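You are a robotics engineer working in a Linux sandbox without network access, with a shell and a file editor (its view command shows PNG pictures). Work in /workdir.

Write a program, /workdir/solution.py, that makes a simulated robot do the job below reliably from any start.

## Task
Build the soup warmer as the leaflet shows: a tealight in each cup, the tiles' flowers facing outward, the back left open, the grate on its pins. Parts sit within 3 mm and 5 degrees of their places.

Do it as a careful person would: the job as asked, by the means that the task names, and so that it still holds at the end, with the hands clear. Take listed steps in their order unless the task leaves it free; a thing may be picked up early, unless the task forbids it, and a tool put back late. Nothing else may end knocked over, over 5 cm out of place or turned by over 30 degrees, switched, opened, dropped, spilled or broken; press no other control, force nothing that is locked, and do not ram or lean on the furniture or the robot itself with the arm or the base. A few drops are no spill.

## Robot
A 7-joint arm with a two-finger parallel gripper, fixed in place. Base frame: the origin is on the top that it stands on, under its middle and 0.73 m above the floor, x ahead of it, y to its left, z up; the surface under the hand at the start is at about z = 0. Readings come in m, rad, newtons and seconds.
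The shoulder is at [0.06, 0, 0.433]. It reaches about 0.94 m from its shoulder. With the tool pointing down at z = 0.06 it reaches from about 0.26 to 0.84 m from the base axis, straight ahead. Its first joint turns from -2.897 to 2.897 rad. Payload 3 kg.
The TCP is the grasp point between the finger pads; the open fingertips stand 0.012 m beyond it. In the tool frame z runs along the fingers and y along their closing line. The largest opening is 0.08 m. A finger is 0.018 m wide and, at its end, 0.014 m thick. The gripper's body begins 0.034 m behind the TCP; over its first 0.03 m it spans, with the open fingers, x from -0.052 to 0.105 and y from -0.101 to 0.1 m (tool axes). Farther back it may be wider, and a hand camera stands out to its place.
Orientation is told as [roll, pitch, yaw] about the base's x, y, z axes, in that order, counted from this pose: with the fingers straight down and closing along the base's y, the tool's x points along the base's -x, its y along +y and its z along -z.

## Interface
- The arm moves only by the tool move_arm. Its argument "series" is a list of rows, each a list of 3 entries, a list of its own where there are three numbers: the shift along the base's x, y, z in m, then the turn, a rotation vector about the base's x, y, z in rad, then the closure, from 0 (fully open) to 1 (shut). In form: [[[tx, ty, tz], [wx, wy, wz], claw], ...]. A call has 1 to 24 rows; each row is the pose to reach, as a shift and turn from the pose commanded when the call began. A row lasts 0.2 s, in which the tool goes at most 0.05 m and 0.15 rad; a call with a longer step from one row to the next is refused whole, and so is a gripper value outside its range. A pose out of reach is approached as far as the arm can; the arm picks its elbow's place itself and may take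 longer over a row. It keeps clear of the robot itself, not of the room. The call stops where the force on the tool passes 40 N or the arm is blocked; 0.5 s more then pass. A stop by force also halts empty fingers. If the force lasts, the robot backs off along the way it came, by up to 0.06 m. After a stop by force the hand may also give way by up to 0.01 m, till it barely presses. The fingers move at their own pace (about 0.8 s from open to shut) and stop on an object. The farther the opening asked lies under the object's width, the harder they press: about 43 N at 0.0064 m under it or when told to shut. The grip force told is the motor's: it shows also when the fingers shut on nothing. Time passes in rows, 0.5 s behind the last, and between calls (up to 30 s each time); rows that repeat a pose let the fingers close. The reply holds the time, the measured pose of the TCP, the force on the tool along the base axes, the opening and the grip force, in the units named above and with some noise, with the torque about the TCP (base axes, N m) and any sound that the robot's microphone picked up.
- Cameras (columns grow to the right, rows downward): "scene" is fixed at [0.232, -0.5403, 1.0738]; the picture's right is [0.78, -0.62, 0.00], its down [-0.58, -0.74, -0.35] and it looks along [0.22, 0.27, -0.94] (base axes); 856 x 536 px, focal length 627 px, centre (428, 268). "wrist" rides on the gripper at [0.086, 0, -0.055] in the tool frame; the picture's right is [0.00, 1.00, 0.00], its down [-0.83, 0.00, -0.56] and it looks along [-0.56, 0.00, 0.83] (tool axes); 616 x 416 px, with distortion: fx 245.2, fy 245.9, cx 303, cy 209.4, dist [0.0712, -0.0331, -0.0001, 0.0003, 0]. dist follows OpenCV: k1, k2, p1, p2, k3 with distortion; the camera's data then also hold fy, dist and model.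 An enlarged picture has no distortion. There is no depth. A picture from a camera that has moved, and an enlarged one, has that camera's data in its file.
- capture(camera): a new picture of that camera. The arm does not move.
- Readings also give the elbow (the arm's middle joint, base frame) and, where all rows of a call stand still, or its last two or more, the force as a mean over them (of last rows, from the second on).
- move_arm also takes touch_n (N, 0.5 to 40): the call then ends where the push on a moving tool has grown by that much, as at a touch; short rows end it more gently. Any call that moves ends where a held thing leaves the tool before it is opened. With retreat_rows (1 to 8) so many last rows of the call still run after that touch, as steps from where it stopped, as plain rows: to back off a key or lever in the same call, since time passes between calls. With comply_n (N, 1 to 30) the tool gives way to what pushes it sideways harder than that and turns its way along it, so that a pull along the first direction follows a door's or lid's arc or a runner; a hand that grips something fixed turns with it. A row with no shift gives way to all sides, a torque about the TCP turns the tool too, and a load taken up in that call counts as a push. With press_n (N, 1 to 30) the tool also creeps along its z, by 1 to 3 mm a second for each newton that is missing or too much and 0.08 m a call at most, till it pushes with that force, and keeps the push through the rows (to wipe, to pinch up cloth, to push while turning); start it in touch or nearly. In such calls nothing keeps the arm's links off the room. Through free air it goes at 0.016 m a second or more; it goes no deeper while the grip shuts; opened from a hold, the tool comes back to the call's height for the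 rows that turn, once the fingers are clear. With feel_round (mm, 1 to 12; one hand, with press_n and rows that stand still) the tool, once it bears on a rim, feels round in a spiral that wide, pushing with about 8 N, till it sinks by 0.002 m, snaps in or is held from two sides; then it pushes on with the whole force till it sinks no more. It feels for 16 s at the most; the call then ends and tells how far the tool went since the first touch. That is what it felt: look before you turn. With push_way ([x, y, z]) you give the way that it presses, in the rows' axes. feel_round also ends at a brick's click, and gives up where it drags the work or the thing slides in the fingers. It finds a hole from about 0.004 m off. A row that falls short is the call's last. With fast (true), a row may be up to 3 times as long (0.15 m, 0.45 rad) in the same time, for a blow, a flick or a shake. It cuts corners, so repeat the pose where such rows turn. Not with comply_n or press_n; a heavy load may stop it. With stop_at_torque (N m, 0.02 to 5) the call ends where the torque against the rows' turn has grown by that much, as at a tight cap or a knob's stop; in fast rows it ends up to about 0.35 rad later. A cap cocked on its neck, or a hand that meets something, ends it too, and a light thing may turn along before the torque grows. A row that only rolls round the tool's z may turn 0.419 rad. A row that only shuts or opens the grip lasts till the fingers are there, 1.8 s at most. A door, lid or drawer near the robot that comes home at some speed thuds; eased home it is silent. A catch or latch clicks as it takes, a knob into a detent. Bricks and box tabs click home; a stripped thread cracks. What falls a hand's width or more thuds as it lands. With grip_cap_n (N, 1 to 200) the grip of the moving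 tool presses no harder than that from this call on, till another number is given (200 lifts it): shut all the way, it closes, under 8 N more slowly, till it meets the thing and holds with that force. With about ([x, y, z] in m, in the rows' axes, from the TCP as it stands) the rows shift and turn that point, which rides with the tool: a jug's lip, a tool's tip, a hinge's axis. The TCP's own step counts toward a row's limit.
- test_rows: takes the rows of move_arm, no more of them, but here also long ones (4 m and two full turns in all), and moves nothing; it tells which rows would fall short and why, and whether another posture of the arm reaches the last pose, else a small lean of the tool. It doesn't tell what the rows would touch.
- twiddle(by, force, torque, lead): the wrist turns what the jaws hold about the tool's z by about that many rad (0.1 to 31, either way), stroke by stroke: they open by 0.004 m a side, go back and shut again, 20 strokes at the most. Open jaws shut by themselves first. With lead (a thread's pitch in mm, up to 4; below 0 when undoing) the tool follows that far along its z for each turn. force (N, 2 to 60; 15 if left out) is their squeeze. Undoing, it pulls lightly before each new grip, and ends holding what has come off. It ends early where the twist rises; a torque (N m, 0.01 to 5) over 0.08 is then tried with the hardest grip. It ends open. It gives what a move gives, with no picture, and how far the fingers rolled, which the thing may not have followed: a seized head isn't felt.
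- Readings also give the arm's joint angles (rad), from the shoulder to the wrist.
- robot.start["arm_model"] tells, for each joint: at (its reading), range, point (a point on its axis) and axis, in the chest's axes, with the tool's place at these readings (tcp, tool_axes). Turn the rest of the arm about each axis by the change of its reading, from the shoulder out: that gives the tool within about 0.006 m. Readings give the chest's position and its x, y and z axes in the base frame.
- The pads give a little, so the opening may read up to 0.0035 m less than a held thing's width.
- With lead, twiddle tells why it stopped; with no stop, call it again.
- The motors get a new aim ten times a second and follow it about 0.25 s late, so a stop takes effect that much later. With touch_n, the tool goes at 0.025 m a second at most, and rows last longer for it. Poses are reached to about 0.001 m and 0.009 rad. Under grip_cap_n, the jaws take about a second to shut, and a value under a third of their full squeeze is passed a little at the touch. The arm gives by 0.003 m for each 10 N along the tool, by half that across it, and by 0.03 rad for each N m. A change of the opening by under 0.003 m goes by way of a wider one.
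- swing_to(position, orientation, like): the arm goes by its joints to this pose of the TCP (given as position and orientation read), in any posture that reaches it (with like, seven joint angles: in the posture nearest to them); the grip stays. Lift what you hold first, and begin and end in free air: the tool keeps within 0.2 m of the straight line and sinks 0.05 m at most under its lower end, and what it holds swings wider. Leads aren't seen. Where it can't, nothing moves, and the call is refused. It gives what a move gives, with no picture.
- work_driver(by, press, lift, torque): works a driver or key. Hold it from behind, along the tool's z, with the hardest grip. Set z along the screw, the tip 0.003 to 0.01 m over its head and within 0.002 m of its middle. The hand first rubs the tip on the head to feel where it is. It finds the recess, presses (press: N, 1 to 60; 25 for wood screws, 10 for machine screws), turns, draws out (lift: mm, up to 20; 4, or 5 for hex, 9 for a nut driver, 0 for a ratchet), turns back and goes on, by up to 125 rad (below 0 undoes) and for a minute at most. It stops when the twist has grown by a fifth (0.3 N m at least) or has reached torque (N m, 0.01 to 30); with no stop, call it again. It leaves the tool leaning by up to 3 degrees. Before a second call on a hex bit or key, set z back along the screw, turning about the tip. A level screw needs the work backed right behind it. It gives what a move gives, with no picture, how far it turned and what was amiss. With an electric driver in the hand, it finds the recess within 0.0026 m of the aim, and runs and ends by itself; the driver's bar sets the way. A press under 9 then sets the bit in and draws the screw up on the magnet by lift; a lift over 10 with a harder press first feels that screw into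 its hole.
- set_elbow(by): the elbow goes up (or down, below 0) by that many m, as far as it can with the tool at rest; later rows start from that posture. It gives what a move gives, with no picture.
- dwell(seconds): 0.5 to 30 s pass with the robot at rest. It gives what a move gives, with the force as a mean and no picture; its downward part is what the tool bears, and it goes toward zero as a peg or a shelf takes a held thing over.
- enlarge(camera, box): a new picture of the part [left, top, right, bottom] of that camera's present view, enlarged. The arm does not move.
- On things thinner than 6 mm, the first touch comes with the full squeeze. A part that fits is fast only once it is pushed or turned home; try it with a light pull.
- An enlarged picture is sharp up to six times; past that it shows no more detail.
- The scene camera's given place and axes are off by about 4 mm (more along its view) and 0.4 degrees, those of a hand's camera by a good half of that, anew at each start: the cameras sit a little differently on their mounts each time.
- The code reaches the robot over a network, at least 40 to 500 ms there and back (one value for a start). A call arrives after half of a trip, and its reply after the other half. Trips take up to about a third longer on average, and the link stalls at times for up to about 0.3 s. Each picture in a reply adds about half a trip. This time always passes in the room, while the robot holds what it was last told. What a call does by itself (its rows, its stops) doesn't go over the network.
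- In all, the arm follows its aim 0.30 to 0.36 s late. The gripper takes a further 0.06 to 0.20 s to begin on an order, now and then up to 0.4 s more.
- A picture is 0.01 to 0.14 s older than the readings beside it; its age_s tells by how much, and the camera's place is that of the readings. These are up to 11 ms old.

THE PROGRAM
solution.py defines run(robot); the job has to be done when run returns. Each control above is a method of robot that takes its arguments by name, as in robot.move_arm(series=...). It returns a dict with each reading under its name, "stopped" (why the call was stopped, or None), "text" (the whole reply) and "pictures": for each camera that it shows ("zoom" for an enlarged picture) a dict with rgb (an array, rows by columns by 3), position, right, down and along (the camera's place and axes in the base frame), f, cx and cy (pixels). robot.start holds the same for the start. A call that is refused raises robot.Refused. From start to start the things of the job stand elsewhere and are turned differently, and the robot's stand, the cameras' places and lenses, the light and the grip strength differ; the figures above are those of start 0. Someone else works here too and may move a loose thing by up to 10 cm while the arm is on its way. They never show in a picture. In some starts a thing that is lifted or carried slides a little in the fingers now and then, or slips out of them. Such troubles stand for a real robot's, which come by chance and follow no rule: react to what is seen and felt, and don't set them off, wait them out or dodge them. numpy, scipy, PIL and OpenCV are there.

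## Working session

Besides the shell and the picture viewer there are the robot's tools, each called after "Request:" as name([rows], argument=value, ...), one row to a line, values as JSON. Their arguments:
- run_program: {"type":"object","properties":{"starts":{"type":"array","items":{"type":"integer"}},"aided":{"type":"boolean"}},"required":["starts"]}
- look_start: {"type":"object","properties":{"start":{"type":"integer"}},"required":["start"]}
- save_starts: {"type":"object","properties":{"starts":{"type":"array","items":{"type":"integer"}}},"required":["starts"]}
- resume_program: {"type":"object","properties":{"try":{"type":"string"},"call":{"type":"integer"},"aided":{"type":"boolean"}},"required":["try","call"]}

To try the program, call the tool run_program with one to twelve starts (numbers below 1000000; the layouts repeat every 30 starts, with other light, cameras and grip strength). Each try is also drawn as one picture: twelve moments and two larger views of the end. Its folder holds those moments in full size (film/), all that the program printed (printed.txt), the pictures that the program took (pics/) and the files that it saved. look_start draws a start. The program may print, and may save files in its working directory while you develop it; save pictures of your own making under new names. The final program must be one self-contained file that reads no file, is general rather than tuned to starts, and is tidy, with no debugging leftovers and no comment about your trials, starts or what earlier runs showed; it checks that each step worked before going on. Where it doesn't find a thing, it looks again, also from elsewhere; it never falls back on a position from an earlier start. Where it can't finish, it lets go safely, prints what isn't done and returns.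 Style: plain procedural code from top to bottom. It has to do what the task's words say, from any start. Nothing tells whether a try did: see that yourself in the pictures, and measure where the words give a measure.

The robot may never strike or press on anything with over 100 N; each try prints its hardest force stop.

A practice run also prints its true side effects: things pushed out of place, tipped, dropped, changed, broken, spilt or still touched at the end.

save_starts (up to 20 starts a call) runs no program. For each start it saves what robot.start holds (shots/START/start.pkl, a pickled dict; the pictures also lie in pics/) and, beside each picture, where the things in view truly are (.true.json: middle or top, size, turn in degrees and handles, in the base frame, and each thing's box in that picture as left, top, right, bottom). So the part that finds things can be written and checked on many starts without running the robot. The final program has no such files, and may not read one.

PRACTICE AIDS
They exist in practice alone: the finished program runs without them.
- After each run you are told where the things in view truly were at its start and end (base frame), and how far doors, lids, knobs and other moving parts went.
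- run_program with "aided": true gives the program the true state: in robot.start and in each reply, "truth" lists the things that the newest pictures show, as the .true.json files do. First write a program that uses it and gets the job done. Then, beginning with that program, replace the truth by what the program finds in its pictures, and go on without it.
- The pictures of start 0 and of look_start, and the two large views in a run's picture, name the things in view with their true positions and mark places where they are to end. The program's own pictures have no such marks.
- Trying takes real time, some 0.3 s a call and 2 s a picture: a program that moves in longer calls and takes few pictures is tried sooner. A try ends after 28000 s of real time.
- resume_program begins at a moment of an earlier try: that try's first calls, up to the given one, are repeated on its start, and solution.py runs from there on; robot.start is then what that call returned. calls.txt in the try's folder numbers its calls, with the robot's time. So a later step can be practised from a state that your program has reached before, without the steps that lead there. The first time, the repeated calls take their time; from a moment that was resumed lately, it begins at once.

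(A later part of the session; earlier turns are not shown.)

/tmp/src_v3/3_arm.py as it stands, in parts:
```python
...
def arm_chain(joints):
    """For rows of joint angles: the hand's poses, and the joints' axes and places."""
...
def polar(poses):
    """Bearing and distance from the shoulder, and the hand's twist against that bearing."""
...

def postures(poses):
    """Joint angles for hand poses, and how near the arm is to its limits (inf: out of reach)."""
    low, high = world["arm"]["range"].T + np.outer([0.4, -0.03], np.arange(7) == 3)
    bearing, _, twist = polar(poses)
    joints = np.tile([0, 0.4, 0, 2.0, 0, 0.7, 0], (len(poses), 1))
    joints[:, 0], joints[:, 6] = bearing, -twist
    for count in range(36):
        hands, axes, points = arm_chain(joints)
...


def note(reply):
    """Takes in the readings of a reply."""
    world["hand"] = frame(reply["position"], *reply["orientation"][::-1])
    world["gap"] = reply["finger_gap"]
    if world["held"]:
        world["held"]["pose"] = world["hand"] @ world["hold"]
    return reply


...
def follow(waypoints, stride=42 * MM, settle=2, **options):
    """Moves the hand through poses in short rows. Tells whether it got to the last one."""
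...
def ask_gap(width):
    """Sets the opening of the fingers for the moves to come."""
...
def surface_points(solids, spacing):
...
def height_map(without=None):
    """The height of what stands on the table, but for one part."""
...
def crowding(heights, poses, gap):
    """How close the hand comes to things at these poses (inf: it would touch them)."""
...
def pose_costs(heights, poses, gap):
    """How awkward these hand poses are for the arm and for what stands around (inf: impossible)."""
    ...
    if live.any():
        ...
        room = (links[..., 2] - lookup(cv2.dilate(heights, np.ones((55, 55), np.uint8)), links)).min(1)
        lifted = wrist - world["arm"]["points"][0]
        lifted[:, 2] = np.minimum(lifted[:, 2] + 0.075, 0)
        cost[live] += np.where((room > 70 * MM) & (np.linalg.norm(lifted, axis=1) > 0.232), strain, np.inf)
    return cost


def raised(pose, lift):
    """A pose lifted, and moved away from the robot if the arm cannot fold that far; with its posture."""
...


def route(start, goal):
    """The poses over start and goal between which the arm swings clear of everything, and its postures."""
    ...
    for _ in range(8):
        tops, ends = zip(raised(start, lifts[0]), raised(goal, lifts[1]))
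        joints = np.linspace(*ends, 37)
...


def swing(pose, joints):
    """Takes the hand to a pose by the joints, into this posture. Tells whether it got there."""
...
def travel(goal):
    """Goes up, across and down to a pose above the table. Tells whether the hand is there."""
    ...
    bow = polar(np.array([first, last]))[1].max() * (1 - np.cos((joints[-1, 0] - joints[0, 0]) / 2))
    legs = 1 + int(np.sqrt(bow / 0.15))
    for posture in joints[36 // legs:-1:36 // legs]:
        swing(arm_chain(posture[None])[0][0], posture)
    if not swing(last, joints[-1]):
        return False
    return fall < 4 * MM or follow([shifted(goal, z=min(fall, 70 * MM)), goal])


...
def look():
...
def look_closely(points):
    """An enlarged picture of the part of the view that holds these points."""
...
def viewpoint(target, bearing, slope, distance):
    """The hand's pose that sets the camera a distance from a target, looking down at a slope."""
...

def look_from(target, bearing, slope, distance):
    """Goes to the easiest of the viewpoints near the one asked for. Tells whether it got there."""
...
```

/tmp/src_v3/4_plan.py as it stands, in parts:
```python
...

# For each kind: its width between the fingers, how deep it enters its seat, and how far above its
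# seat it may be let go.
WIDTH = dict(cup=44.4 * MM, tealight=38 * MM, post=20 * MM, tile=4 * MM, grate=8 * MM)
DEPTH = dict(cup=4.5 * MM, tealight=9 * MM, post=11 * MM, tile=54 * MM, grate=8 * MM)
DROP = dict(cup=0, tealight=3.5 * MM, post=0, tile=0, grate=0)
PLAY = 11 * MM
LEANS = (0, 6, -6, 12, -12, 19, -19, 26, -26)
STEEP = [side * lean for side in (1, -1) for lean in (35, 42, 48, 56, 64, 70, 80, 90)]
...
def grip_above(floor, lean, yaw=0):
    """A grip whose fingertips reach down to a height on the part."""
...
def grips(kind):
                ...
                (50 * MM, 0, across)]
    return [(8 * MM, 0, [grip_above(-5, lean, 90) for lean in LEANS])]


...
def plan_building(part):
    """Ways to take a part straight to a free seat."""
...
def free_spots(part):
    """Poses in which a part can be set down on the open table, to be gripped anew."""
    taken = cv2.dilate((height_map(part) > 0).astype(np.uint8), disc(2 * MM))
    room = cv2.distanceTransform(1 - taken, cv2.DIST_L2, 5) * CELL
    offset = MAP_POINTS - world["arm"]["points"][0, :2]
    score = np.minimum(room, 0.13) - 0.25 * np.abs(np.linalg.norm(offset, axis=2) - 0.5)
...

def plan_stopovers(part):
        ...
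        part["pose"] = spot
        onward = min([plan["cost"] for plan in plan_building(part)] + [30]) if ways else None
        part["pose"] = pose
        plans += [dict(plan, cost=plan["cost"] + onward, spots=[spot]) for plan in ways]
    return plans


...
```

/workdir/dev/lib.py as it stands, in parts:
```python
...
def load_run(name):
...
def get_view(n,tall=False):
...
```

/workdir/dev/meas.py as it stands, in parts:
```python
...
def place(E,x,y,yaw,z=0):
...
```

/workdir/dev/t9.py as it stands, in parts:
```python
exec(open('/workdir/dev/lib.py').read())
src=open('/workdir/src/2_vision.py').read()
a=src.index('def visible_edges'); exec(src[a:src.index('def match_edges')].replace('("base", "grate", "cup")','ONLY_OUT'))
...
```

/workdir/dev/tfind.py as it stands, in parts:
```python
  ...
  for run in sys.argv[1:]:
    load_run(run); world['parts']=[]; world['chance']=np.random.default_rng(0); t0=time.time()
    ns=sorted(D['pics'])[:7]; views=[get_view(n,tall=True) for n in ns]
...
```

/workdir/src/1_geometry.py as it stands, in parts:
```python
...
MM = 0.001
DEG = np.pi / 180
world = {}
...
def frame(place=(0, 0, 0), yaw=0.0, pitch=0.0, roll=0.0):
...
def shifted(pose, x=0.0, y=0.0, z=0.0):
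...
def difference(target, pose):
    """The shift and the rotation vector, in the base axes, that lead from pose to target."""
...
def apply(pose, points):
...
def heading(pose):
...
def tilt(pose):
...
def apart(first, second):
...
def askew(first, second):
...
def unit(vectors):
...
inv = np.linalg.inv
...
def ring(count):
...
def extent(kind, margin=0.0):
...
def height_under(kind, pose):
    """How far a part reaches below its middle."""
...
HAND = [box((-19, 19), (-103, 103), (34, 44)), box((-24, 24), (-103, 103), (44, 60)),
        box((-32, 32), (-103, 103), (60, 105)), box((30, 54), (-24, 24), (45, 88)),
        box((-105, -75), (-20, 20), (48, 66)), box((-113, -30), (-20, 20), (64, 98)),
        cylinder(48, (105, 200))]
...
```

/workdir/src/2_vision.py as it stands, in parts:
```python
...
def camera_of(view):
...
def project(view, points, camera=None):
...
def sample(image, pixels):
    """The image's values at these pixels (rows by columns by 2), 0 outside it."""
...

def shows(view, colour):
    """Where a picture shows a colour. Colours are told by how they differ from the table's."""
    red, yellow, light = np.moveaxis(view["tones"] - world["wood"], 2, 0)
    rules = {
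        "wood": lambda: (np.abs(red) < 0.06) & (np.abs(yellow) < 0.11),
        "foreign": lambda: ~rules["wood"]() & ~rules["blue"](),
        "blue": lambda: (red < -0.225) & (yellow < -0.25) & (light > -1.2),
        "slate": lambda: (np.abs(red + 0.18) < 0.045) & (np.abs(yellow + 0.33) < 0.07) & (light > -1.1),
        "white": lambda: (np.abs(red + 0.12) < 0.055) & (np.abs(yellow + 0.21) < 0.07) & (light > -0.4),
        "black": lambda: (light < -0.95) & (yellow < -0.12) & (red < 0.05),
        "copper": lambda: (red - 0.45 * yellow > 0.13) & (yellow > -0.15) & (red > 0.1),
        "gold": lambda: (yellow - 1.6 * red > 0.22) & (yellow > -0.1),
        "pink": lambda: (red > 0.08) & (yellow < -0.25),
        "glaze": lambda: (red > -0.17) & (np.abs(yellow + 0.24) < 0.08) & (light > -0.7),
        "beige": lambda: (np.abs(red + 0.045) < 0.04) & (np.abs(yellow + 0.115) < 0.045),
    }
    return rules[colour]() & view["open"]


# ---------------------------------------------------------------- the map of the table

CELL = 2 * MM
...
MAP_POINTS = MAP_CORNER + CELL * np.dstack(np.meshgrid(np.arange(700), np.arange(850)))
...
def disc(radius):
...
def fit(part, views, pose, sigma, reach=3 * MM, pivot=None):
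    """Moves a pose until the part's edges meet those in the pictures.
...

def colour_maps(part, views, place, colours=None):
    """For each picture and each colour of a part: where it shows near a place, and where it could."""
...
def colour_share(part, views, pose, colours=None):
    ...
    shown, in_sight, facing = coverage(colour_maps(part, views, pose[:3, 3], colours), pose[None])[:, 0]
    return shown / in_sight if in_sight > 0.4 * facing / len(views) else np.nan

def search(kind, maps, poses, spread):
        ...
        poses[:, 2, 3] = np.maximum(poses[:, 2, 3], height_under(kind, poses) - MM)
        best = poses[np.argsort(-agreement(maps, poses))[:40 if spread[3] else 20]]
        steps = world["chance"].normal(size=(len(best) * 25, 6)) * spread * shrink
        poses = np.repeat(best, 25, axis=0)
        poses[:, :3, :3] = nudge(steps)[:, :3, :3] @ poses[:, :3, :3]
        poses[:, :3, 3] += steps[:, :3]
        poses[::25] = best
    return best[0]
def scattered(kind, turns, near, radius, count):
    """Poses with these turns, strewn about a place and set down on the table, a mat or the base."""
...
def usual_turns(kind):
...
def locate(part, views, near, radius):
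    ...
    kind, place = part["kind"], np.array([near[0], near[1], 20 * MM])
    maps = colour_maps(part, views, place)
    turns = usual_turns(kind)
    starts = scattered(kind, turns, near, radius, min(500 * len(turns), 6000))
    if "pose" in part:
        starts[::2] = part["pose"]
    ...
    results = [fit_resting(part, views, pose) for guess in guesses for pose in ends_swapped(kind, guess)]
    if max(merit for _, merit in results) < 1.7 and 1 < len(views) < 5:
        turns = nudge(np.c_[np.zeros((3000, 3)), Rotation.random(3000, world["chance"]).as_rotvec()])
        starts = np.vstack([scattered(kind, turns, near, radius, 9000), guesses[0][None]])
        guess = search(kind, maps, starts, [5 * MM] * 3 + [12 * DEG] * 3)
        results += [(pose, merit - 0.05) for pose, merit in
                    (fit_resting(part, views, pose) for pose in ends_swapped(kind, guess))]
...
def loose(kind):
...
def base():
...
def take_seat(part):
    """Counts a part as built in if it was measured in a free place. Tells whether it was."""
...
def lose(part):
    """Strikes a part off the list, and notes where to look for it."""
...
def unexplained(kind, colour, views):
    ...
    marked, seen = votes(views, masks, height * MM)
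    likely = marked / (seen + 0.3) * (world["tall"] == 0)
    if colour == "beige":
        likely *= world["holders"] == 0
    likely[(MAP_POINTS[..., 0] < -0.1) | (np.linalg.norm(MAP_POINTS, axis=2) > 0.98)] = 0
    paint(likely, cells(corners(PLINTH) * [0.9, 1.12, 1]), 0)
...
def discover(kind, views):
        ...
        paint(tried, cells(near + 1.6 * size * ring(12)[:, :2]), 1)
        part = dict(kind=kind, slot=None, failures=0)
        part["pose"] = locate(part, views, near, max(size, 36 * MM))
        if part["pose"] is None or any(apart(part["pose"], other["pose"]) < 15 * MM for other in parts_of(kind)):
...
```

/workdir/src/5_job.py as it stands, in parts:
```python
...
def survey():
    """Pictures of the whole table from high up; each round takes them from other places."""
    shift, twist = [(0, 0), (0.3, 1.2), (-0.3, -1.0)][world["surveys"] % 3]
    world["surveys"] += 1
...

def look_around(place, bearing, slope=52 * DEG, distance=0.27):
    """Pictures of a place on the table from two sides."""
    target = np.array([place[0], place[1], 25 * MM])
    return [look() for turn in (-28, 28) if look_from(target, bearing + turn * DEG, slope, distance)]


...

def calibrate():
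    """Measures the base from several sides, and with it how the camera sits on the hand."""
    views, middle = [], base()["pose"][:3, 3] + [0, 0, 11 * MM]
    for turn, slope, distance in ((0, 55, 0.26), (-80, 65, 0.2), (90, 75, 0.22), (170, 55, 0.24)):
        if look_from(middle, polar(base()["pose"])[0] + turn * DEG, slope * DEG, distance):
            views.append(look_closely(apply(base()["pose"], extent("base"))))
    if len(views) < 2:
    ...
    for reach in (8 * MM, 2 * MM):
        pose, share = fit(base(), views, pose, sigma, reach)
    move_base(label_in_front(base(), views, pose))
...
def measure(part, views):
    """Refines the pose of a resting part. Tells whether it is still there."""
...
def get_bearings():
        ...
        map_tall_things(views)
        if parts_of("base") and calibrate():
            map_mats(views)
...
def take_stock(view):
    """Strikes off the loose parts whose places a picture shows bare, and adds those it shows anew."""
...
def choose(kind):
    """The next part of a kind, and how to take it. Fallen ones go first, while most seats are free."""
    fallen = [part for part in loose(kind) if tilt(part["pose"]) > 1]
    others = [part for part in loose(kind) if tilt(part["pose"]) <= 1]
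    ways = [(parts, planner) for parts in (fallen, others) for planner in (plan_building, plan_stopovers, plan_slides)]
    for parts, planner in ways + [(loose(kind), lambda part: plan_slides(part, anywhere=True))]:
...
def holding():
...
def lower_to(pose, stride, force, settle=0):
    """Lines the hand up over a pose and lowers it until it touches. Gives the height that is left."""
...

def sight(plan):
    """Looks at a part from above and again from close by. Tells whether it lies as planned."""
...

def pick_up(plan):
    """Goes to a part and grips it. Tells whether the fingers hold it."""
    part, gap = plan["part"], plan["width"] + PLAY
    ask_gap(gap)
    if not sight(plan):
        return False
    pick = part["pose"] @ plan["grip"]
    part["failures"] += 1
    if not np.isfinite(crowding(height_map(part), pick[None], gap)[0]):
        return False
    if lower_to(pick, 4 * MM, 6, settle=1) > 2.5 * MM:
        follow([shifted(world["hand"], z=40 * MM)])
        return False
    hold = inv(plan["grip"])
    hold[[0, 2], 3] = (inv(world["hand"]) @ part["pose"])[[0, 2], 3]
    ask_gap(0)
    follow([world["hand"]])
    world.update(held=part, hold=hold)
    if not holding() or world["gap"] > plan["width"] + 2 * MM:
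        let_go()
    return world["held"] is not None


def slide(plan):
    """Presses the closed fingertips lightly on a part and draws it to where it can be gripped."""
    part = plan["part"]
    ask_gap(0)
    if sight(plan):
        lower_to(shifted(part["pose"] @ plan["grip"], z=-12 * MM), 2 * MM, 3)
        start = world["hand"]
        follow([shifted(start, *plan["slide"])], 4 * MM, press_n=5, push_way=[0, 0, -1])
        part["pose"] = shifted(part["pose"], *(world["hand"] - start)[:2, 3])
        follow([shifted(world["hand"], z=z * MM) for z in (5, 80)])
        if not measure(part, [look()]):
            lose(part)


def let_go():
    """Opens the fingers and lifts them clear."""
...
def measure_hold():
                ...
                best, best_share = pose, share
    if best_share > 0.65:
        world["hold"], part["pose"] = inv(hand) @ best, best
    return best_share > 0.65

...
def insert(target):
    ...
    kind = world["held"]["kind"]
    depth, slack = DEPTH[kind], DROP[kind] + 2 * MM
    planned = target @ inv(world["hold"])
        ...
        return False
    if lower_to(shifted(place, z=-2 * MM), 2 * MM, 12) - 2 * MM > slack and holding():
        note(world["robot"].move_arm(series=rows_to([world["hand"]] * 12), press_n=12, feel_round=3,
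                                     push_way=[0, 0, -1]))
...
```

View /workdir/v/a.png

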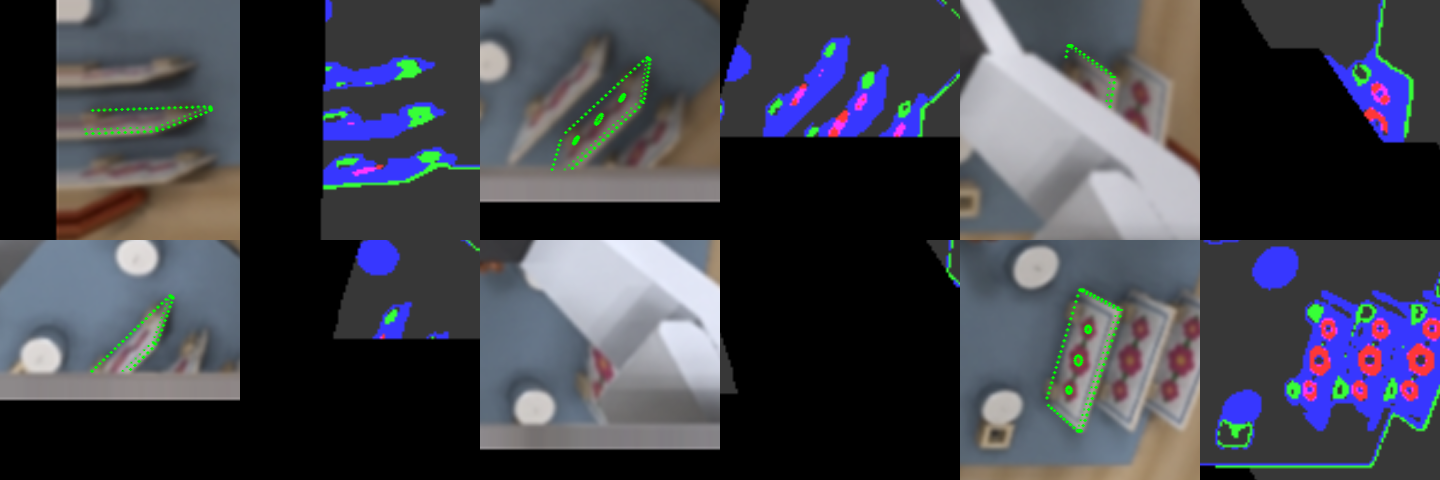

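```bash
cd /workdir && cat > /tmp/a.py <<'E'
exec(open('/workdir/dev/lib.py').read())
np.set_printoptions(precision=2)
for run in ('012_start47','012_start43','012_start38'):
    load_run(run); ns=sorted(D['pics'])[:11]; M=world['mount']; print(run,M[:3,3]*1000,Rotation.from_matrix(M[:3,:3]).as_rotvec()/DEG)
    ts=[t for n in ns for t in D['tr'][n] or [] if 'base' in t['name']]
    B=base()['pose']; print(' base err',(B[:3,3]-np.mean([t['centre'] for t in ts],0))*1000,(heading(B)/DEG-np.mean([t['yaw'] for t in ts])+45)%90-45)
    mv={n:r for n,k,r in D['moves']}
    for n in ns:
        v=get_view(n); world['mount']=M
        pose,s=fit(base(),[v],B,[1e-6]*6+[1e-6]*3+[.02]*2+[.003],10*MM)
        d=inv(M)@world['mount']; r=mv.get(n-1); H=frame(r['position'],*r['orientation'][::-1]); dd=difference(v['hand'],H)
        print(' ',n,'%.2f'%s,'rot',Rotation.from_matrix(d[:3,:3]).as_rotvec()/DEG,'age',D['pics'][n].get('age_s'),'moved since reply',dd[0]*1000,dd[1]/DEG)
E
python3 /tmp/a.py
```

```text
012_start47 [-3.54  0.84 -2.4 ] [-0.28  0.32 -0.37]
 base err [-0.37  0.17 -0.  ] 0.8367090202076568
  3 0.96 rot [ 0.58 -0.22  0.01] age 0.027 moved since reply [-0.56  0.51 -0.55] [-0.05 -0.03 -0.01]
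  5 0.96 rot [ 0.17 -0.41 -0.03] age 0.024 moved since reply [-0.5   0.31 -0.77] [-0.04 -0.11  0.07]
  7 1.00 rot [-0.23 -0.32  0.03] age 0.03 moved since reply [-0.03  0.46 -0.64] [-0.03  0.02  0.01]
  9 0.90 rot [-0.49  0.05  0.1 ] age 0.018 moved since reply [ 0.15 -0.07 -0.69] [0.03 0.02 0.05]
  11 0.00 rot [0. 0. 0.] age 0.048 moved since reply [-0.18 -0.28 -0.26] [-0.04  0.    0.01]
  13 0.99 rot [-0.46  0.24  0.08] age 0.047 moved since reply [-0.11  0.01 -0.41] [ 0.04 -0.05  0.01]
  15 0.96 rot [0.06 0.1  0.03] age 0.033 moved since reply [0.21 0.23 0.19] [ 0.09 -0.06 -0.09]
  17 1.00 rot [-0.01  0.   -0.01] age 0.031 moved since reply [-0.28  0.21 -0.3 ] [-0.06 -0.08  0.05]
  19 0.98 rot [ 0.02 -0.01 -0.01] age 0.02 moved since reply [ 0.26  0.11 -0.49] [0.01 0.   0.05]
  21 1.00 rot [ 0.02  0.01 -0.02] age 0.043 moved since reply [-1.21  0.22 -0.3 ] [ 0.05 -0.14 -0.04]
  23 0.99 rot [-0.02 -0.01  0.04] age 0.042 moved since reply [-0.83 -0.18 -0.33] [ 0.11 -0.1  -0.03]
012_start43 [-2.62 -0.92 -4.64] [ 0.05  0.18 -0.55]
 base err [-0.44  0.35 -0.02] 0.4588393718590851
  3 0.95 rot [ 0.4  -0.2   0.02] age 0.043 moved since reply [ 0.28 -0.03  0.09] [ 0.04  0.18 -0.1 ]
  5 1.00 rot [ 0.22 -0.35 -0.03] age 0.021 moved since reply [0.06 0.09 0.33] [ 0.04 -0.07  0.02]
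  7 0.94 rot [-0.1 -0.4 -0. ] age 0.033 moved since reply [-0.01  0.38  0.3 ] [-0.    0.   -0.01]
  9 1.00 rot [-0.31 -0.15  0.06] age 0.038 moved since reply [0.24 0.11 0.39] [-0.14  0.04  0.08]
  11 1.00 rot [-0.56  0.22 -0.04] age 0.029 moved since reply [-0.28  0.4   0.43] [-0.11 -0.04 -0.02]
  13 0.96 rot [-0.18  0.01  0.02] age 0.015 moved since reply [-0.04 -0.13 -0.  ] [ 0.01 -0.03 -0.04]
  15 0.96 rot [0.14 0.07 0.01] age 0.027 moved since reply [-0.54 -0.77 -0.01] [-0.03  0.08 -0.04]
  17 0.88 rot [0.   0.01 0.01] age 0.023 moved since reply [ 0.2  -0.11  0.06] [0.   0.   0.01]
  19 0.98 rot [-0.02 -0.01  0.  ] age 0.046 moved since reply [0.06 0.56 0.26] [-0.01 -0.   -0.09]
  21 1.00 rot [-0.01 -0.   -0.03] age 0.042 moved since reply [0.56 0.07 0.07] [ 0.05  0.14 -0.09]
  23 0.90 rot [ 0.01 -0.    0.  ] age 0.02 moved since reply [0.58 0.68 0.24] [-0.12  0.08 -0.01]
012_start38 [-1.37  1.99 -2.47] [-0.08  0.1  -0.28]
 base err [ 0.89 -0.58 -0.01] 0.21947901375926193
  3 0.12 rot [0.02 0.19 0.  ] age 0.029 moved since reply [ 0.65 -0.64 -0.27] [-0.07  0.06 -0.06]
  5 0.84 rot [0.15 0.   0.02] age 0.023 moved since reply [ 0.22 -0.79 -0.27] [-0.13 -0.11  0.05]
  7 0.95 rot [ 0.12 -0.12 -0.01] age 0.018 moved since reply [-0.08  0.01  0.04] [-0.08 -0.05  0.07]
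  9 0.99 rot [-0.03 -0.14 -0.04] age 0.026 moved since reply [-0.2   0.21  0.1 ] [ 0.09 -0.12 -0.06]
  11 0.93 rot [-0.03  0.13  0.02] age 0.027 moved since reply [-0.01  0.01 -0.29] [-0.05 -0.1  -0.01]
  13 0.69 rot [0.13 0.19 0.01] age 0.021 moved since reply [-0.24 -0.37 -0.47] [-0.07 -0.02  0.01]
  15 0.00 rot [0. 0. 0.] age 0.043 moved since reply [ 0.26 -0.79  0.44] [ 0.17  0.17 -0.09]
  17 0.93 rot [ 0.02  0.   -0.  ] age 0.043 moved since reply [-0.67  0.33 -0.22] [-0.03 -0.    0.01]
  19 0.97 rot [-0.03  0.   -0.03] age 0.028 moved since reply [ 0.53  0.72 -0.26] [-0.07 -0.1  -0.05]
  21 0.98 rot [-0.02 -0.    0.01] age 0.023 moved since reply [-0.06 -0.88 -0.14] [ 0.05  0.02 -0.04]
  23 0.84 rot [ 0.02 -0.    0.01] age 0.048 moved since reply [ 0.73 -0.25 -0.57] [-0.13  0.    0.05]
```

```bash
cd /workdir && cat > /tmp/a.py <<'E'
exec(open('/workdir/dev/lib.py').read())
np.set_printoptions(precision=2)
for run in sys.argv[1:]:
    load_run(run); ns=sorted(D['pics'])[:11]; M=world['mount']; B=base()['pose']
    ts=[t for n in ns for t in D['tr'][n] or [] if 'base' in t['name']]; V=[get_view(n) for n in ns]
    T=np.mean([t['centre'] for t in ts],0); Y=np.mean([t['yaw'] for t in ts]); print(run,'yaws',sorted(set(t['yaw'] for t in ts))[:3],'sd',np.std([t['centre'] for t in ts],0)*1000)
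    world['parts']=[]
    for name,views in (('zoom',V[7:]),('all',V),('wide',V[:7])):
        world['mount']=np.eye(4); pose=B; sigma=[0.01, 0.01, 0.02 * MM, 2e-4, 2e-4, 0.1] + [5 * MM] * 3 + [0.01] * 3
        for reach in (8*MM,2*MM): pose,s=fit(dict(kind='base'),views,pose,sigma,reach)
        M=world['mount']; print('  ',name,'%.2f'%s,M[:3,3]*1000,Rotation.from_matrix(M[:3,:3]).as_rotvec()/DEG,'err',(pose[:2,3]-T[:2])*1000,'%.2f'%((heading(pose)/DEG-Y+45)%90-45))
E
(python3 /tmp/a.py 012_start{31,38,40,43} > /tmp/h0.txt 2>&1 & python3 /tmp/a.py 012_start{46,47,49,54} >/tmp/r0.txt 2>&1; wait); cat /tmp/h0.txt /tmp/r0.txt | cut -c1-400
```

```text
012_start31 yaws [-45.0] sd [0. 0. 0.]
   zoom 0.96 [ 2.97  1.35 -1.13] [-0.24  0.13 -0.39] err [-0.22 -0.52] 0.31
   all 0.93 [ 3.33  1.43 -0.91] [-0.22  0.   -0.15] err [-0.1  -0.59] 0.01
   wide 0.94 [ 3.58  1.09 -0.89] [-0.34 -0.05 -0.15] err [ 0.9  -0.91] 0.01
012_start38 yaws [49.0] sd [0. 0. 0.]
   zoom 0.92 [-1.37  2.   -2.47] [-0.07  0.1  -0.29] err [ 0.89 -0.57] 0.22
   all 0.91 [-0.83  1.83 -2.45] [-0.11 -0.07  0.02] err [ 0.89 -0.63] -0.14
   wide 0.91 [-0.37  0.75 -2.34] [-0.25 -0.17  0.01] err [ 1.07 -1.06] -0.22
012_start40 yaws [-47.0] sd [0. 0. 0.]
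   zoom 0.93 [-2.68  3.37 -2.57] [-0.01  0.33 -0.34] err [-0.98  0.01] 0.66
   all 0.90 [-2.67  2.86 -2.53] [-0.12  0.26  0.09] err [-0.96 -0.05] 0.23
   wide 0.88 [-0.72  1.28 -2.61] [-0.34  0.04  0.01] err [-0.51 -0.33] 0.26
012_start43 yaws [-91.0] sd [0. 0. 0.]
   zoom 0.91 [-2.63 -0.92 -4.63] [ 0.05  0.18 -0.56] err [-0.44  0.35] 0.46
   all 0.93 [-1.21 -0.83 -4.71] [ 0.08 -0.21 -0.07] err [-0.41  0.33] -0.15
   wide 0.96 [-2.12 -0.67 -4.44] [ 0.12 -0.2   0.01] err [-0.35 -0.45] -0.21
012_start46 yaws [-45.0] sd [0. 0. 0.]
   zoom 0.94 [-1.03 -1.71 -0.48] [-0.07 -0.4   0.05] err [ 1.03 -0.87] 0.14
   all 0.94 [-1.64 -1.57 -0.32] [-0.02 -0.28  0.18] err [ 1.03 -0.87] 0.08
   wide 0.95 [-1.43 -0.9   0.31] [ 0.07 -0.31  0.19] err [ 1.04 -0.95] 0.06
012_start47 yaws [0.0] sd [0. 0. 0.]
   zoom 0.99 [-3.53  0.86 -2.4 ] [-0.27  0.32 -0.37] err [-0.37  0.17] 0.84
   all 0.97 [-2.15  1.81 -2.25] [-0.04 -0.11  0.33] err [-0.25  0.16] 0.02
   wide 0.97 [-2.18  1.15 -2.01] [-0.13 -0.1   0.37] err [0.23 0.35] -0.00
012_start49 yaws [0.0] sd [0. 0. 0.]
   zoom 0.99 [-1.75  0.74 -1.52] [ 0.11  0.28 -0.52] err [-0.62  0.08] 0.59
   all 0.97 [-1.32  0.43 -1.52] [ 0.04  0.11 -0.02] err [-0.6   0.08] 0.06
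   wide 0.96 [ 0.7   2.44 -1.66] [ 0.23  0.01 -0.16] err [-1.08  0.97] 0.17
012_start54 yaws [0.0] sd [0. 0. 0.]
   zoom 0.99 [2.62 0.08 2.66] [-0.12 -0.07 -0.12] err [-0.75  0.35] 0.03
   all 0.97 [2.74 0.51 2.68] [-0.02 -0.1  -0.09] err [-0.74  0.35] -0.01
   wide 0.95 [2.32 0.42 2.62] [-0.04 -0.07 -0.07] err [-0.55  0.4 ] -0.00
```

```bash
cd /workdir && python3 - <<'E'
p='src/5_job.py'; s=open(p).read()
s=s.replace('''def calibrate():
    """Measures the base from several sides, and with it how the camera sits on the hand."""''','''def calibrate(overviews):
    """Measures the base from several sides, and with it how the camera sits on the hand."""''')
s=s.replace("pose, share = fit(base(), views, pose, sigma, reach)","pose, share = fit(base(), views + overviews, pose, sigma, reach)").replace("and calibrate():","and calibrate(views):")
open(p,'w').write(s)
p='src/2_vision.py'; s=open(p).read()
a=s.index("def shows("); b=s.index("# ---------------------------------------------------------------- the map of the table")
s=s[:a]+'''def shows(view, colour):
    """Where a picture shows a colour. Colours are told by how they differ from the table's."""
    if "colours" not in view:
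        red, yellow, light = np.moveaxis(view["tones"] - world["wood"], 2, 0)
        view["colours"] = colours = dict(
            wood=(np.abs(red) < 0.06) & (np.abs(yellow) < 0.11),
            blue=(red < -0.225) & (yellow < -0.25) & (light > -1.2),
            slate=(np.abs(red + 0.18) < 0.045) & (np.abs(yellow + 0.33) < 0.07) & (light > -1.1),
            white=(np.abs(red + 0.12) < 0.055) & (np.abs(yellow + 0.21) < 0.07) & (light > -0.4),
            black=(light < -0.95) & (yellow < -0.12) & (red < 0.05),
            copper=(red - 0.45 * yellow > 0.13) & (yellow > -0.15) & (red > 0.1),
            gold=(yellow - 1.6 * red > 0.22) & (yellow > -0.1),
            pink=(red > 0.08) & (yellow < -0.25),
            glaze=(red > -0.17) & (np.abs(yellow + 0.24) < 0.08) & (light > -0.7),
            beige=(np.abs(red + 0.045) < 0.04) & (np.abs(yellow + 0.115) < 0.045))
        colours["foreign"] = ~colours["wood"] & ~colours["blue"]
    return view["colours"][colour] & view["open"]


'''+s[b:]
s=s.replace('''def colour_maps(part, views, place, colours=None):''','''def views_of(views, place, radius):
    """The pictures that show something of the surroundings of a place."""
    around = place + radius * np.vstack([ring(8), ring(8) / 2])[None]
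    return [view for view in views if sample(view["open"], project(view, around)).mean() > 0.2]


def colour_maps(part, views, place, colours=None):''')
s=s.replace('''    maps = colour_maps(part, views, place)
    turns = usual_turns(kind)
    starts = scattered(kind, turns, near, radius, min(500 * len(turns), 6000))
''','''    close = 1 < len(views) < 5
    views = views_of(views, place, radius)
    maps, turns = colour_maps(part, views, place), usual_turns(kind)
    starts = scattered(kind, turns, near, radius, min(300 * len(turns), 3000))
''').replace("< 1.7 and 1 < len(views) < 5:","< 1.7 and close:")
s=s.replace("return shown / in_sight if in_sight > 0.4 * facing / len(views) else np.nan","return shown / in_sight if in_sight * len(views) > 0.4 * facing else np.nan")
s=s.replace("        steps = world[\"chance\"].normal(size=(len(best) * 25, 6)) * spread * shrink\n        poses = np.repeat(best, 25, axis=0)","        poses = np.repeat(best, 20, axis=0)\n        steps = world[\"chance\"].normal(size=(len(poses), 6)) * spread * shrink").replace("poses[::25] = best","poses[::20] = best").replace("[:40 if spread[3] else 20]","[:40 if spread[3] else 12]")
open(p,'w').write(s)
p='dev/tfind.py'; s=open(p).read()
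s=s.replace("world['parts']=[]; world['chance']","recalibrate(); world['parts']=[]; world['chance']"); open(p,'w').write(s)
open('dev/lib.py','a').write('''def recalibrate():
    V=[get_view(n) for n in sorted(D['pics'])[:11]]; pose=base()['pose']; keep=world['parts']; world['parts']=[]; world['mount']=np.eye(4)
    for reach in (8*MM,2*MM): pose,s=fit(dict(kind='base'),V,pose,[0.01, 0.01, 0.02 * MM, 2e-4, 2e-4, 0.1] + [5 * MM] * 3 + [0.01] * 3,reach)
    world['parts']=keep; base()['pose']=pose
''')
E
(python3 dev/tfind.py 012_start{31,38,40,43} > /tmp/h0.txt 2>&1 & python3 dev/tfind.py 012_start{46,47,49,54} >/tmp/r0.txt 2>&1; wait); cat /tmp/h0.txt /tmp/r0.txt | cut -c1-400
```

```text
012_start31 13 15s  post(1 -1 0 y90 t0) post(1 -2 -2 y-6 t0)
012_start38 13 15s  post(2 1 -0 y-30 t0) cup(2 -2 -1 y0 t0)
012_start40 13 13s  post(-1 -0 1 y90 t0) cup(0 -3 -1 y0 t0) cup(2 -3 -5 y0 t0)
012_start43 13 12s  post(-0 -1 0 y-5 t0) post(-0 0 -0 y3 t0) post(-0 -0 -0 y4 t0)
012_start46 12 16s  MISS tile 1 [[-94, 246], [752, -324], [728, -300], [122, -174]] cup(4 -3 -3 y0 t0)
012_start47 13 15s  post(-0 0 2 y-90 t0) post(0 0 1 y-3 t0) post(-1 -0 0 y4 t0) cup(1 -1 1 y0 t-14) tile(0 3 -2 y2 t0)
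012_start49 13 13s  post(-1 -0 -0 y-90 t-0)
012_start54 13 14s  post(-0 -0 0 y90 t0) post(-2 1 -6 y1 t0) cup(1 1 -1 y0 t-14)
```

```bash
cd /workdir && python3 - <<'E'
p='src/3_arm.py'; s=open(p).read()
a=s.index("def postures("); b=s.index("def note(")
s=s[:a]+'''def solve_joints(poses, seeds):
    """Joint angles near these for hand poses, and how near the arm is to its limits (inf: out of reach)."""
    low, high = world["arm"]["range"].T + np.outer([0.4, -0.03], np.arange(7) == 3)
    joints = seeds
    for count in range(36):
        hands, axes, points = arm_chain(joints)
        turn = Rotation.from_matrix(poses[:, :3, :3] @ hands[:, :3, :3].transpose(0, 2, 1)).as_rotvec()
        miss = np.c_[poses[:, :3, 3] - hands[:, :3, 3], 0.3 * turn]
        slopes = np.dstack([np.cross(axes, hands[:, None, :3, 3] - points), 0.3 * axes])
        drift = 0.1 * (seeds - joints) * [0, 0, 1, 0, 1, 0, 0] * (count < 24)
        rest = miss - (slopes * drift[..., None]).sum(1)
        damped = slopes.transpose(0, 2, 1) @ slopes + 4e-4 * np.eye(6)
        step = (slopes @ np.linalg.solve(damped, rest[..., None]))[..., 0] + drift
        step /= np.maximum(1, np.abs(step).max(1, keepdims=True) / 0.4)
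        joints = np.clip(joints + step, low, high)
    spare = np.minimum(joints - low, high - joints)
    strain = (np.maximum(0.4 - spare, 0) ** 2).sum(1) * 12 + 0.1 * joints[:, 4] ** 2
    reached = (np.linalg.norm(miss, axis=1) < MM) & (spare.min(1) > 0.02)
    return joints, np.where(reached, strain, np.inf)


def cramped(joints):
    """Tells where the arm would fold too tightly if the hand were lifted from these postures."""
    wrist = arm_chain(joints)[2][:, 5] - world["arm"]["points"][0]
    wrist[:, 2] += np.clip(-wrist[:, 2], 0, 0.085)
    return np.linalg.norm(wrist, axis=1) < 0.24


def postures(poses):
    """Joint angles for hand poses, with their strain. Close to the robot the wrist is swung aside."""
    bearing, _, twist = polar(poses)
    seeds = np.tile([0, 0.4, 0, 2.0, 0, 0.7, 0], (len(poses), 1))
    seeds[:, 0], seeds[:, 6] = bearing, -twist
    joints, strain = solve_joints(poses, seeds)
    tight = cramped(joints) | (joints[:, 3] > 2.9)
    strain[cramped(joints)] = np.inf
    for side in (1, -1) if tight.any() else ():
        aside = seeds[tight] + [0, 0.2, 0, 0.6, 0, -0.9, 0] + side * np.array([-0.8, 0, 0.9, 0, 1.5, 0, -1.3])
        other, other_strain = solve_joints(poses[tight], aside)
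        better = (other_strain + 1 < strain[tight]) & ~cramped(other)
        index = np.flatnonzero(tight)[better]
        joints[index], strain[index] = other[better], other_strain[better] + 1
    return joints, strain


'''+s[b:]
s=s.replace('''    world["gap"] = reply["finger_gap"]
''','''    world.update(gap=reply["finger_gap"], joints=np.array(reply["joint angles"]))
''')
s=s.replace('''        lifted = wrist - world["arm"]["points"][0]
        lifted[:, 2] = np.minimum(lifted[:, 2] + 0.075, 0)
        cost[live] += np.where((room > 70 * MM) & (np.linalg.norm(lifted, axis=1) > 0.232), strain, np.inf)
''','''        outline = poses[live, :2, :3] @ surface_points(HAND, 60 * MM).T + poses[live, :2, 3:]
        column = np.linalg.norm(outline - world["arm"]["points"][0, :2, None], axis=1).min(1)
        cost[live] += np.where((room > 70 * MM) & (column > 0.125), strain, np.inf)
''')
a=s.index("def raised("); b=s.index("def route(")
s=s[:a]+'''def raised(pose, lift, seed=None):
    """A pose lifted, and moved away from the robot if the arm cannot fold that far; with its posture."""
    outward = frame(yaw=polar(pose)[0])[:3, 0]
    poses = np.array([shifted(pose, *(outward * more * MM + [0, 0, lift])) for more in range(0, 160, 20)])
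    joints, strain = postures(poses) if seed is None else solve_joints(poses, np.tile(seed, (len(poses), 1)))
    first = (np.isfinite(strain) & (joints[:, 3] < 2.97)).argmax()
    return poses[first], joints[first]


'''+s[b:]
s=s.replace("zip(raised(start, lifts[0]), raised(goal, lifts[1]))",'zip(raised(start, lifts[0], world["joints"]), raised(goal, lifts[1]))')
s=s.replace('''    for posture in joints[36 // legs:-1:36 // legs]:
        swing(arm_chain(posture[None])[0][0], posture)
    if not swing(last, joints[-1]):
        return False
''','''    path = np.concatenate([arm_chain(joints[:-1])[0], [last]])
    for end in range(36 // legs, 37, 36 // legs):
        if not (swing(path[end], joints[end]) or follow(path[end - 36 // legs + 3:end + 1:3])):
            return False
''').replace("legs = 1 + int(np.sqrt(bow / 0.15))","legs = min(1 + int(np.sqrt(bow / 0.15)), 4)")
a=s.index("def look_from(")
s=s[:a]+'''def look_from(target, bearing, slope, distance, earlier=()):
    """Goes to an easy viewpoint near the one asked for, and away from those of earlier pictures."""
    changes = [(turn, tip, more) for turn in range(-165, 181, 15) for tip in (0, -12, 12) for more in (0, 0.04)]
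    poses = np.array([viewpoint(target, bearing + turn * DEG, slope + tip * DEG, distance + more)
                      for turn, tip, more in changes])
    heights = np.maximum(height_map(world["held"]), 90 * MM)
    cost = pose_costs(heights, poses, 0.08) + np.abs(changes) @ [0.03, 0.04, 10]
    sights = unit((poses @ inv(world["lens"]["hand_in_camera"]))[:, :3, 3] - target)
    for view in earlier:
        cost += 8 * (sights @ unit(camera_of(view)[:3, 3] - target) > np.cos(28 * DEG))
    return np.isfinite(cost.min()) and travel(poses[cost.argmin()])
'''
open(p,'w').write(s)

p='src/4_plan.py'; s=open(p).read()
s=s.replace('''# For each kind: its width between the fingers, how deep it enters its seat, and how far above its
# seat it may be let go.''','''# For each kind: its width between the fingers, how deep it enters its seat, how far above its seat
# the fingers may stop it, and how far above its seat it counts as in.''')
s=s.replace('''PLAY = 11 * MM
''','''SLACK = dict(cup=2.2 * MM, tealight=5.5 * MM, post=5 * MM, tile=20 * MM, grate=4 * MM)
PLAY = 11 * MM
''')
s=s.replace('''    return [(8 * MM, 0, [grip_above(-5, lean, 90) for lean in LEANS])]''','''    return [(8 * MM, cost, [grip_above(floor, lean, 90) for lean in LEANS]) for floor, cost in ((-5, 0), (-2.5, 1))]''')
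s=s.replace('''    taken = cv2.dilate((height_map(part) > 0).astype(np.uint8), disc(2 * MM))
    room = cv2.distanceTransform(1 - taken, cv2.DIST_L2, 5) * CELL
''','''    free = (height_map(part) == 0) & (MAP_POINTS[..., 0] > 0.18)
    room = cv2.distanceTransform(free.astype(np.uint8), cv2.DIST_L2, 5) * CELL
''')
s=s.replace('''        onward = min([plan["cost"] for plan in plan_building(part)] + [30]) if ways else None
        part["pose"] = pose
        plans += [dict(plan, cost=plan["cost"] + onward, spots=[spot]) for plan in ways]
    return plans''','''        onward = min([plan["cost"] for plan in plan_building(part)] + [30]) if ways else None
        part["pose"] = pose
        if ways and (onward < 30 or apart(pose, spot) > 0.05):
            plans += [dict(plan, cost=plan["cost"] + onward, spots=[spot]) for plan in ways]
    return plans''')
open(p,'w').write(s)

p='src/2_vision.py'; s=open(p).read()
s=s.replace('''    likely = marked / (seen + 0.3) * (world["tall"] == 0)
''','''    likely = marked / (seen + 0.3) * (cv2.dilate(world["tall"], disc(14 * MM)) == 0)
''').replace("likely[(MAP_POINTS[..., 0] < -0.1) |","likely[(MAP_POINTS[..., 0] < -0.05) |")
s=s.replace('''        part = dict(kind=kind, slot=None, failures=0)
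''','''        part = dict(kind=kind, slot=None, failures=max([0] + [lost["failures"] for lost in world["lost"]]))
''')
s=s.replace('''        starts = np.vstack([scattered(kind, turns, near, radius, 9000), guesses[0][None]])
''','''        starts = np.vstack([scattered(kind, turns, near, radius, 9000), guesses[0][None]])
        starts[1::3, 2, 3] += 60 * MM * world["chance"].random(3000)
''')
open(p,'w').write(s)

p='src/5_job.py'; s=open(p).read()
s=s.replace('''    shift, twist = [(0, 0), (0.3, 1.2), (-0.3, -1.0)][world["surveys"] % 3]''','''    shift, twist = [(0, 0), (-0.3, 0.9), (-0.15, -0.9)][world["surveys"] % 3]''')
s=s.replace('''    target = np.array([place[0], place[1], 25 * MM])
    return [look() for turn in (-28, 28) if look_from(target, bearing + turn * DEG, slope, distance)]
''','''    target, views = np.array([place[0], place[1], 25 * MM]), []
    for turn in (-35, 35):
        if look_from(target, bearing + turn * DEG, slope, distance, views):
            views.append(look())
    return views
''').replace("slope=52 * DEG, distance=0.27):","slope=55 * DEG, distance=0.24):")
s=s.replace("slope * DEG, distance):\n            views.append(look_closely","slope * DEG, distance, views):\n            views.append(look_closely")
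a=s.index("def sight("); b=s.index("def pick_up(")
s=s[:a]+'''def sight(plan, gap):
    """Looks at a part from above and again from close by. Tells whether it can be taken as planned."""
    part, kind = plan["part"], plan["part"]["kind"]
    planned, views = part["pose"], []
    ask_gap(max(gap, 30 * MM))
    for clearance in (80 * MM, 24 * MM):
        hover = part["pose"] @ plan["grip"]
        hover[2, 3] = planned[2, 3] + height_under(kind, planned) + clearance
        if not (follow([hover], touch_n=6) if views else travel(hover)):
            part["failures"] += 1
            return False
        views.append(look_closely(apply(part["pose"], extent(kind, 6 * MM))) if views else look())
        if len(views) == 1:
            take_stock(views[0])
        if not any(other is part for other in world["parts"]):
            return False
        if not measure(part, views):
            lose(part)
            return False
        if apart(part["pose"], planned) > 8 * MM or askew(part["pose"], planned) > 10 * DEG:
            return False
        if not np.isfinite(crowding(height_map(part), (part["pose"] @ plan["grip"])[None], gap)[0]):
            return False
        ask_gap(gap)
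    return not take_seat(part)


'''+s[b:]
s=s.replace('''    part, gap = plan["part"], plan["width"] + PLAY
    ask_gap(gap)
    if not sight(plan):
        return False
    pick = part["pose"] @ plan["grip"]
    part["failures"] += 1
    if not np.isfinite(crowding(height_map(part), pick[None], gap)[0]):
        return False
    if lower_to(pick, 4 * MM, 6, settle=1) > 2.5 * MM:
        follow([shifted(world["hand"], z=40 * MM)])
        return False
''','''    part = plan["part"]
    if not sight(plan, plan["width"] + PLAY):
        return False
    part["failures"] += 1
    if lower_to(part["pose"] @ plan["grip"], 4 * MM, 6, settle=1) > 2.5 * MM:
        follow([shifted(world["hand"], z=40 * MM)])
        lose(part)
        return False
''')
s=s.replace('''        let_go()
    return world["held"] is not None''','''        let_go()
        lose(part)
    return world["held"] is not None''')
s=s.replace('''    ask_gap(0)
    if sight(plan):
''','''    if sight(plan, 0):
        part["failures"] += 1
''').replace('''        follow([shifted(world["hand"], z=z * MM) for z in (5, 80)])
        if not measure(part, [look()]):
            lose(part)
''','''        follow([shifted(world["hand"], z=z * MM) for z in (5, 80)])
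        lose(part)
''')
s=s.replace("    if best_share > 0.65:\n        world[\"hold\"]","    if best_share > 0.5:\n        world[\"hold\"]").replace("    return best_share > 0.65","    return best_share > 0.5")
s=s.replace("depth, slack = DEPTH[kind], DROP[kind] + 2 * MM","depth, slack = DEPTH[kind], SLACK[kind]")
s=s.replace('''    if lower_to(shifted(place, z=-2 * MM), 2 * MM, 12) - 2 * MM > slack and holding():
''','''    beyond = max(2 * MM, slack / 4)
    if lower_to(shifted(place, z=-beyond), 2 * MM, 12) - beyond > slack and holding():
''')
s=s.replace('''    fallen = [part for part in loose(kind) if tilt(part["pose"]) > 1]
    others = [part for part in loose(kind) if tilt(part["pose"]) <= 1]
''','''    upright = [tilt(part["pose"]) < 20 * DEG and apart(part["pose"], base()["pose"]) > 0.11 for part in loose(kind)]
    fallen = [part for part, stands in zip(loose(kind), upright) if not stands]
    others = [part for part, stands in zip(loose(kind), upright) if stands]
''')
open(p,'w').write(s)
E
cat dev/tworld.py; cat dev/e4.py | head -30
```

```text
exec(open('/workdir/dev/tplan.py').read().split("if __name__")[0])
def T_of(n):
    T={}
    for f in glob.glob(f'/workdir/shots/{n}/pics/*.true.json'):
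        for t in json.load(open(f))['things']: T[tuple(t['centre'])]=t
    return list(T.values())
def truth_world(n,lying=0):
    s=pickle.load(open(f'/workdir/shots/{n}/start.pkl','rb')); T=T_of(n)
    Z=np.zeros(MAP_POINTS.shape[:2],np.float32)
    world.clear(); world.update(mount=np.eye(4),gap=0.08,parts=[],lost=[],tall=Z.copy(),ground=Z.copy(),holders=Z.copy(),held=None,hold=None)
    note(s); learn_arm(s); learn_lens(s['pictures']['wrist'])
    for t in T:
        P=truth_pose(t)
        if 'board' in t['name']:
            paint(world['ground'],cells(apply(P,corners(box((-135,135),(-140,140),(0,1))))),0.008)
            for x,y in ((88,-95),(88,-15)) if t['size'][2]>.0215 else ((50,-105),(-40,-105)):
                paint(world['holders'],cells(apply(P,corners(box((x-17,x+17),(y-17,y+17),(0,1))))),0.021)
        elif 'leaflet' in t['name']: paint(world['tall'],cells(apply(P,corners(box((-215,215),(-100,250),(0,1))))),0.28)
    for t in T:
        kind=[k for k in KINDS if k in t['name']]
        if kind:
            P=truth_pose(t)
            if t['tilt']>60: P=frame(t['centre'],yaw=lying*DEG,pitch=90*DEG)
            elif t['tilt']>1:
                r=ring(24); g=lookup(world['ground'],P[:3,3]+.024*r); d=unit(((g-g.mean())[:,None]*r).sum(0))
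                P=turned(P,np.cross(d,[0,0,1])*t['tilt']*DEG)
            world['parts'].append(dict(kind=kind[0],pose=P,slot=None,failures=0))
if __name__=='__main__':
    for n in sys.argv[1:]:
        n,l=(n+':144').split(':')[:2]
        truth_world(int(n),float(l)); t0=time.time(); print(n,dry(),'%.0fs'%(time.time()-t0),flush=True)

def run(robot):
    import pickle
    world.update(robot=robot, parts=[], lost=[], held=None, hold=None, claw=0.0, mount=np.eye(4))
    note(robot.start); learn_arm(robot.start); learn_lens(robot.start["pictures"]["wrist"])
    out = []; L = []; t = [0]
    def swing(pose):
        q, c = postures(pose[None])
        try:
            r = note(robot.swing_to(position=pose[:3, 3].tolist(), orientation=Rotation.from_matrix(pose[:3, :3]).as_euler("xyz").tolist(), like=q[0].tolist()))
        except robot.Refused as e:
            L.append("REFUSED %s %s %s" % (fmt(pose), q[0], str(e)[:300])); return False
        L.append("swing %s dt %.1f dq %s err %s qmove %.2f %s" % (fmt(pose), r["t"] - t[0], np.array(r["joint angles"]) - q[0], fmt6(world["hand"], pose), np.abs(np.array(r["joint angles"]) - DBG.get("q", robot.start["joint angles"])).max(), r["text"] if not L else r["stopped"]))
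        t[0] = r["t"]; DBG["q"] = np.array(r["joint angles"]); return True
    def pol(b, r, z, tw, lean=0): return frame((0.06 + r * np.cos(b), r * np.sin(b), z), b + tw, lean)
    for a in [(-1, .45, .4, 0), (1.5, .3, .42, 0, .45), (0, .3, .42, 0, .45), (-.8, .75, .35, 1), (.8, .75, .35, -1), (-.8, .75, .35, -1), (0, .4, .35, 3.2), (0, .4, .35, -1.7), (0, .41, .35, -1.7), (0, .45, .35, -1.7), (0, .45, .35, 0)]:
        swing(pol(*a))
    r = robot.set_elbow(by=-0.05); L.append("elbow %s %s %s" % (r["t"] - t[0], r["joint angles"], r["elbow"])); t[0] = r["t"]
    r = robot.set_elbow(by=0.3); L.append("elbow %s %s %s" % (r["t"] - t[0], r["joint angles"], r["elbow"])); t[0] = r["t"]
    for b in (0, -0.7):
        for tw in (-1.5, -0.75, 0, 0.8, 1.57, 2.4, 3.14):
            if not swing(pol(b, .42, .25, tw)): continue
            for z in (0.03, 0.12, 0.25):
                for lean in (-0.6, -0.3, 0, 0.3, 0.6):
                    poses = [pol(b, r, z, tw, lean) for r in np.linspace(0.33, 0.10, 24)]
                    rep = robot.test_rows(series=rows_to(poses))
                    out.append((poses, rep.get("would fall short")))
    pickle.dump((out, world["arm"]), open("self.pkl", "wb"))
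    open("log.txt", "w").write("\n".join(L))
```

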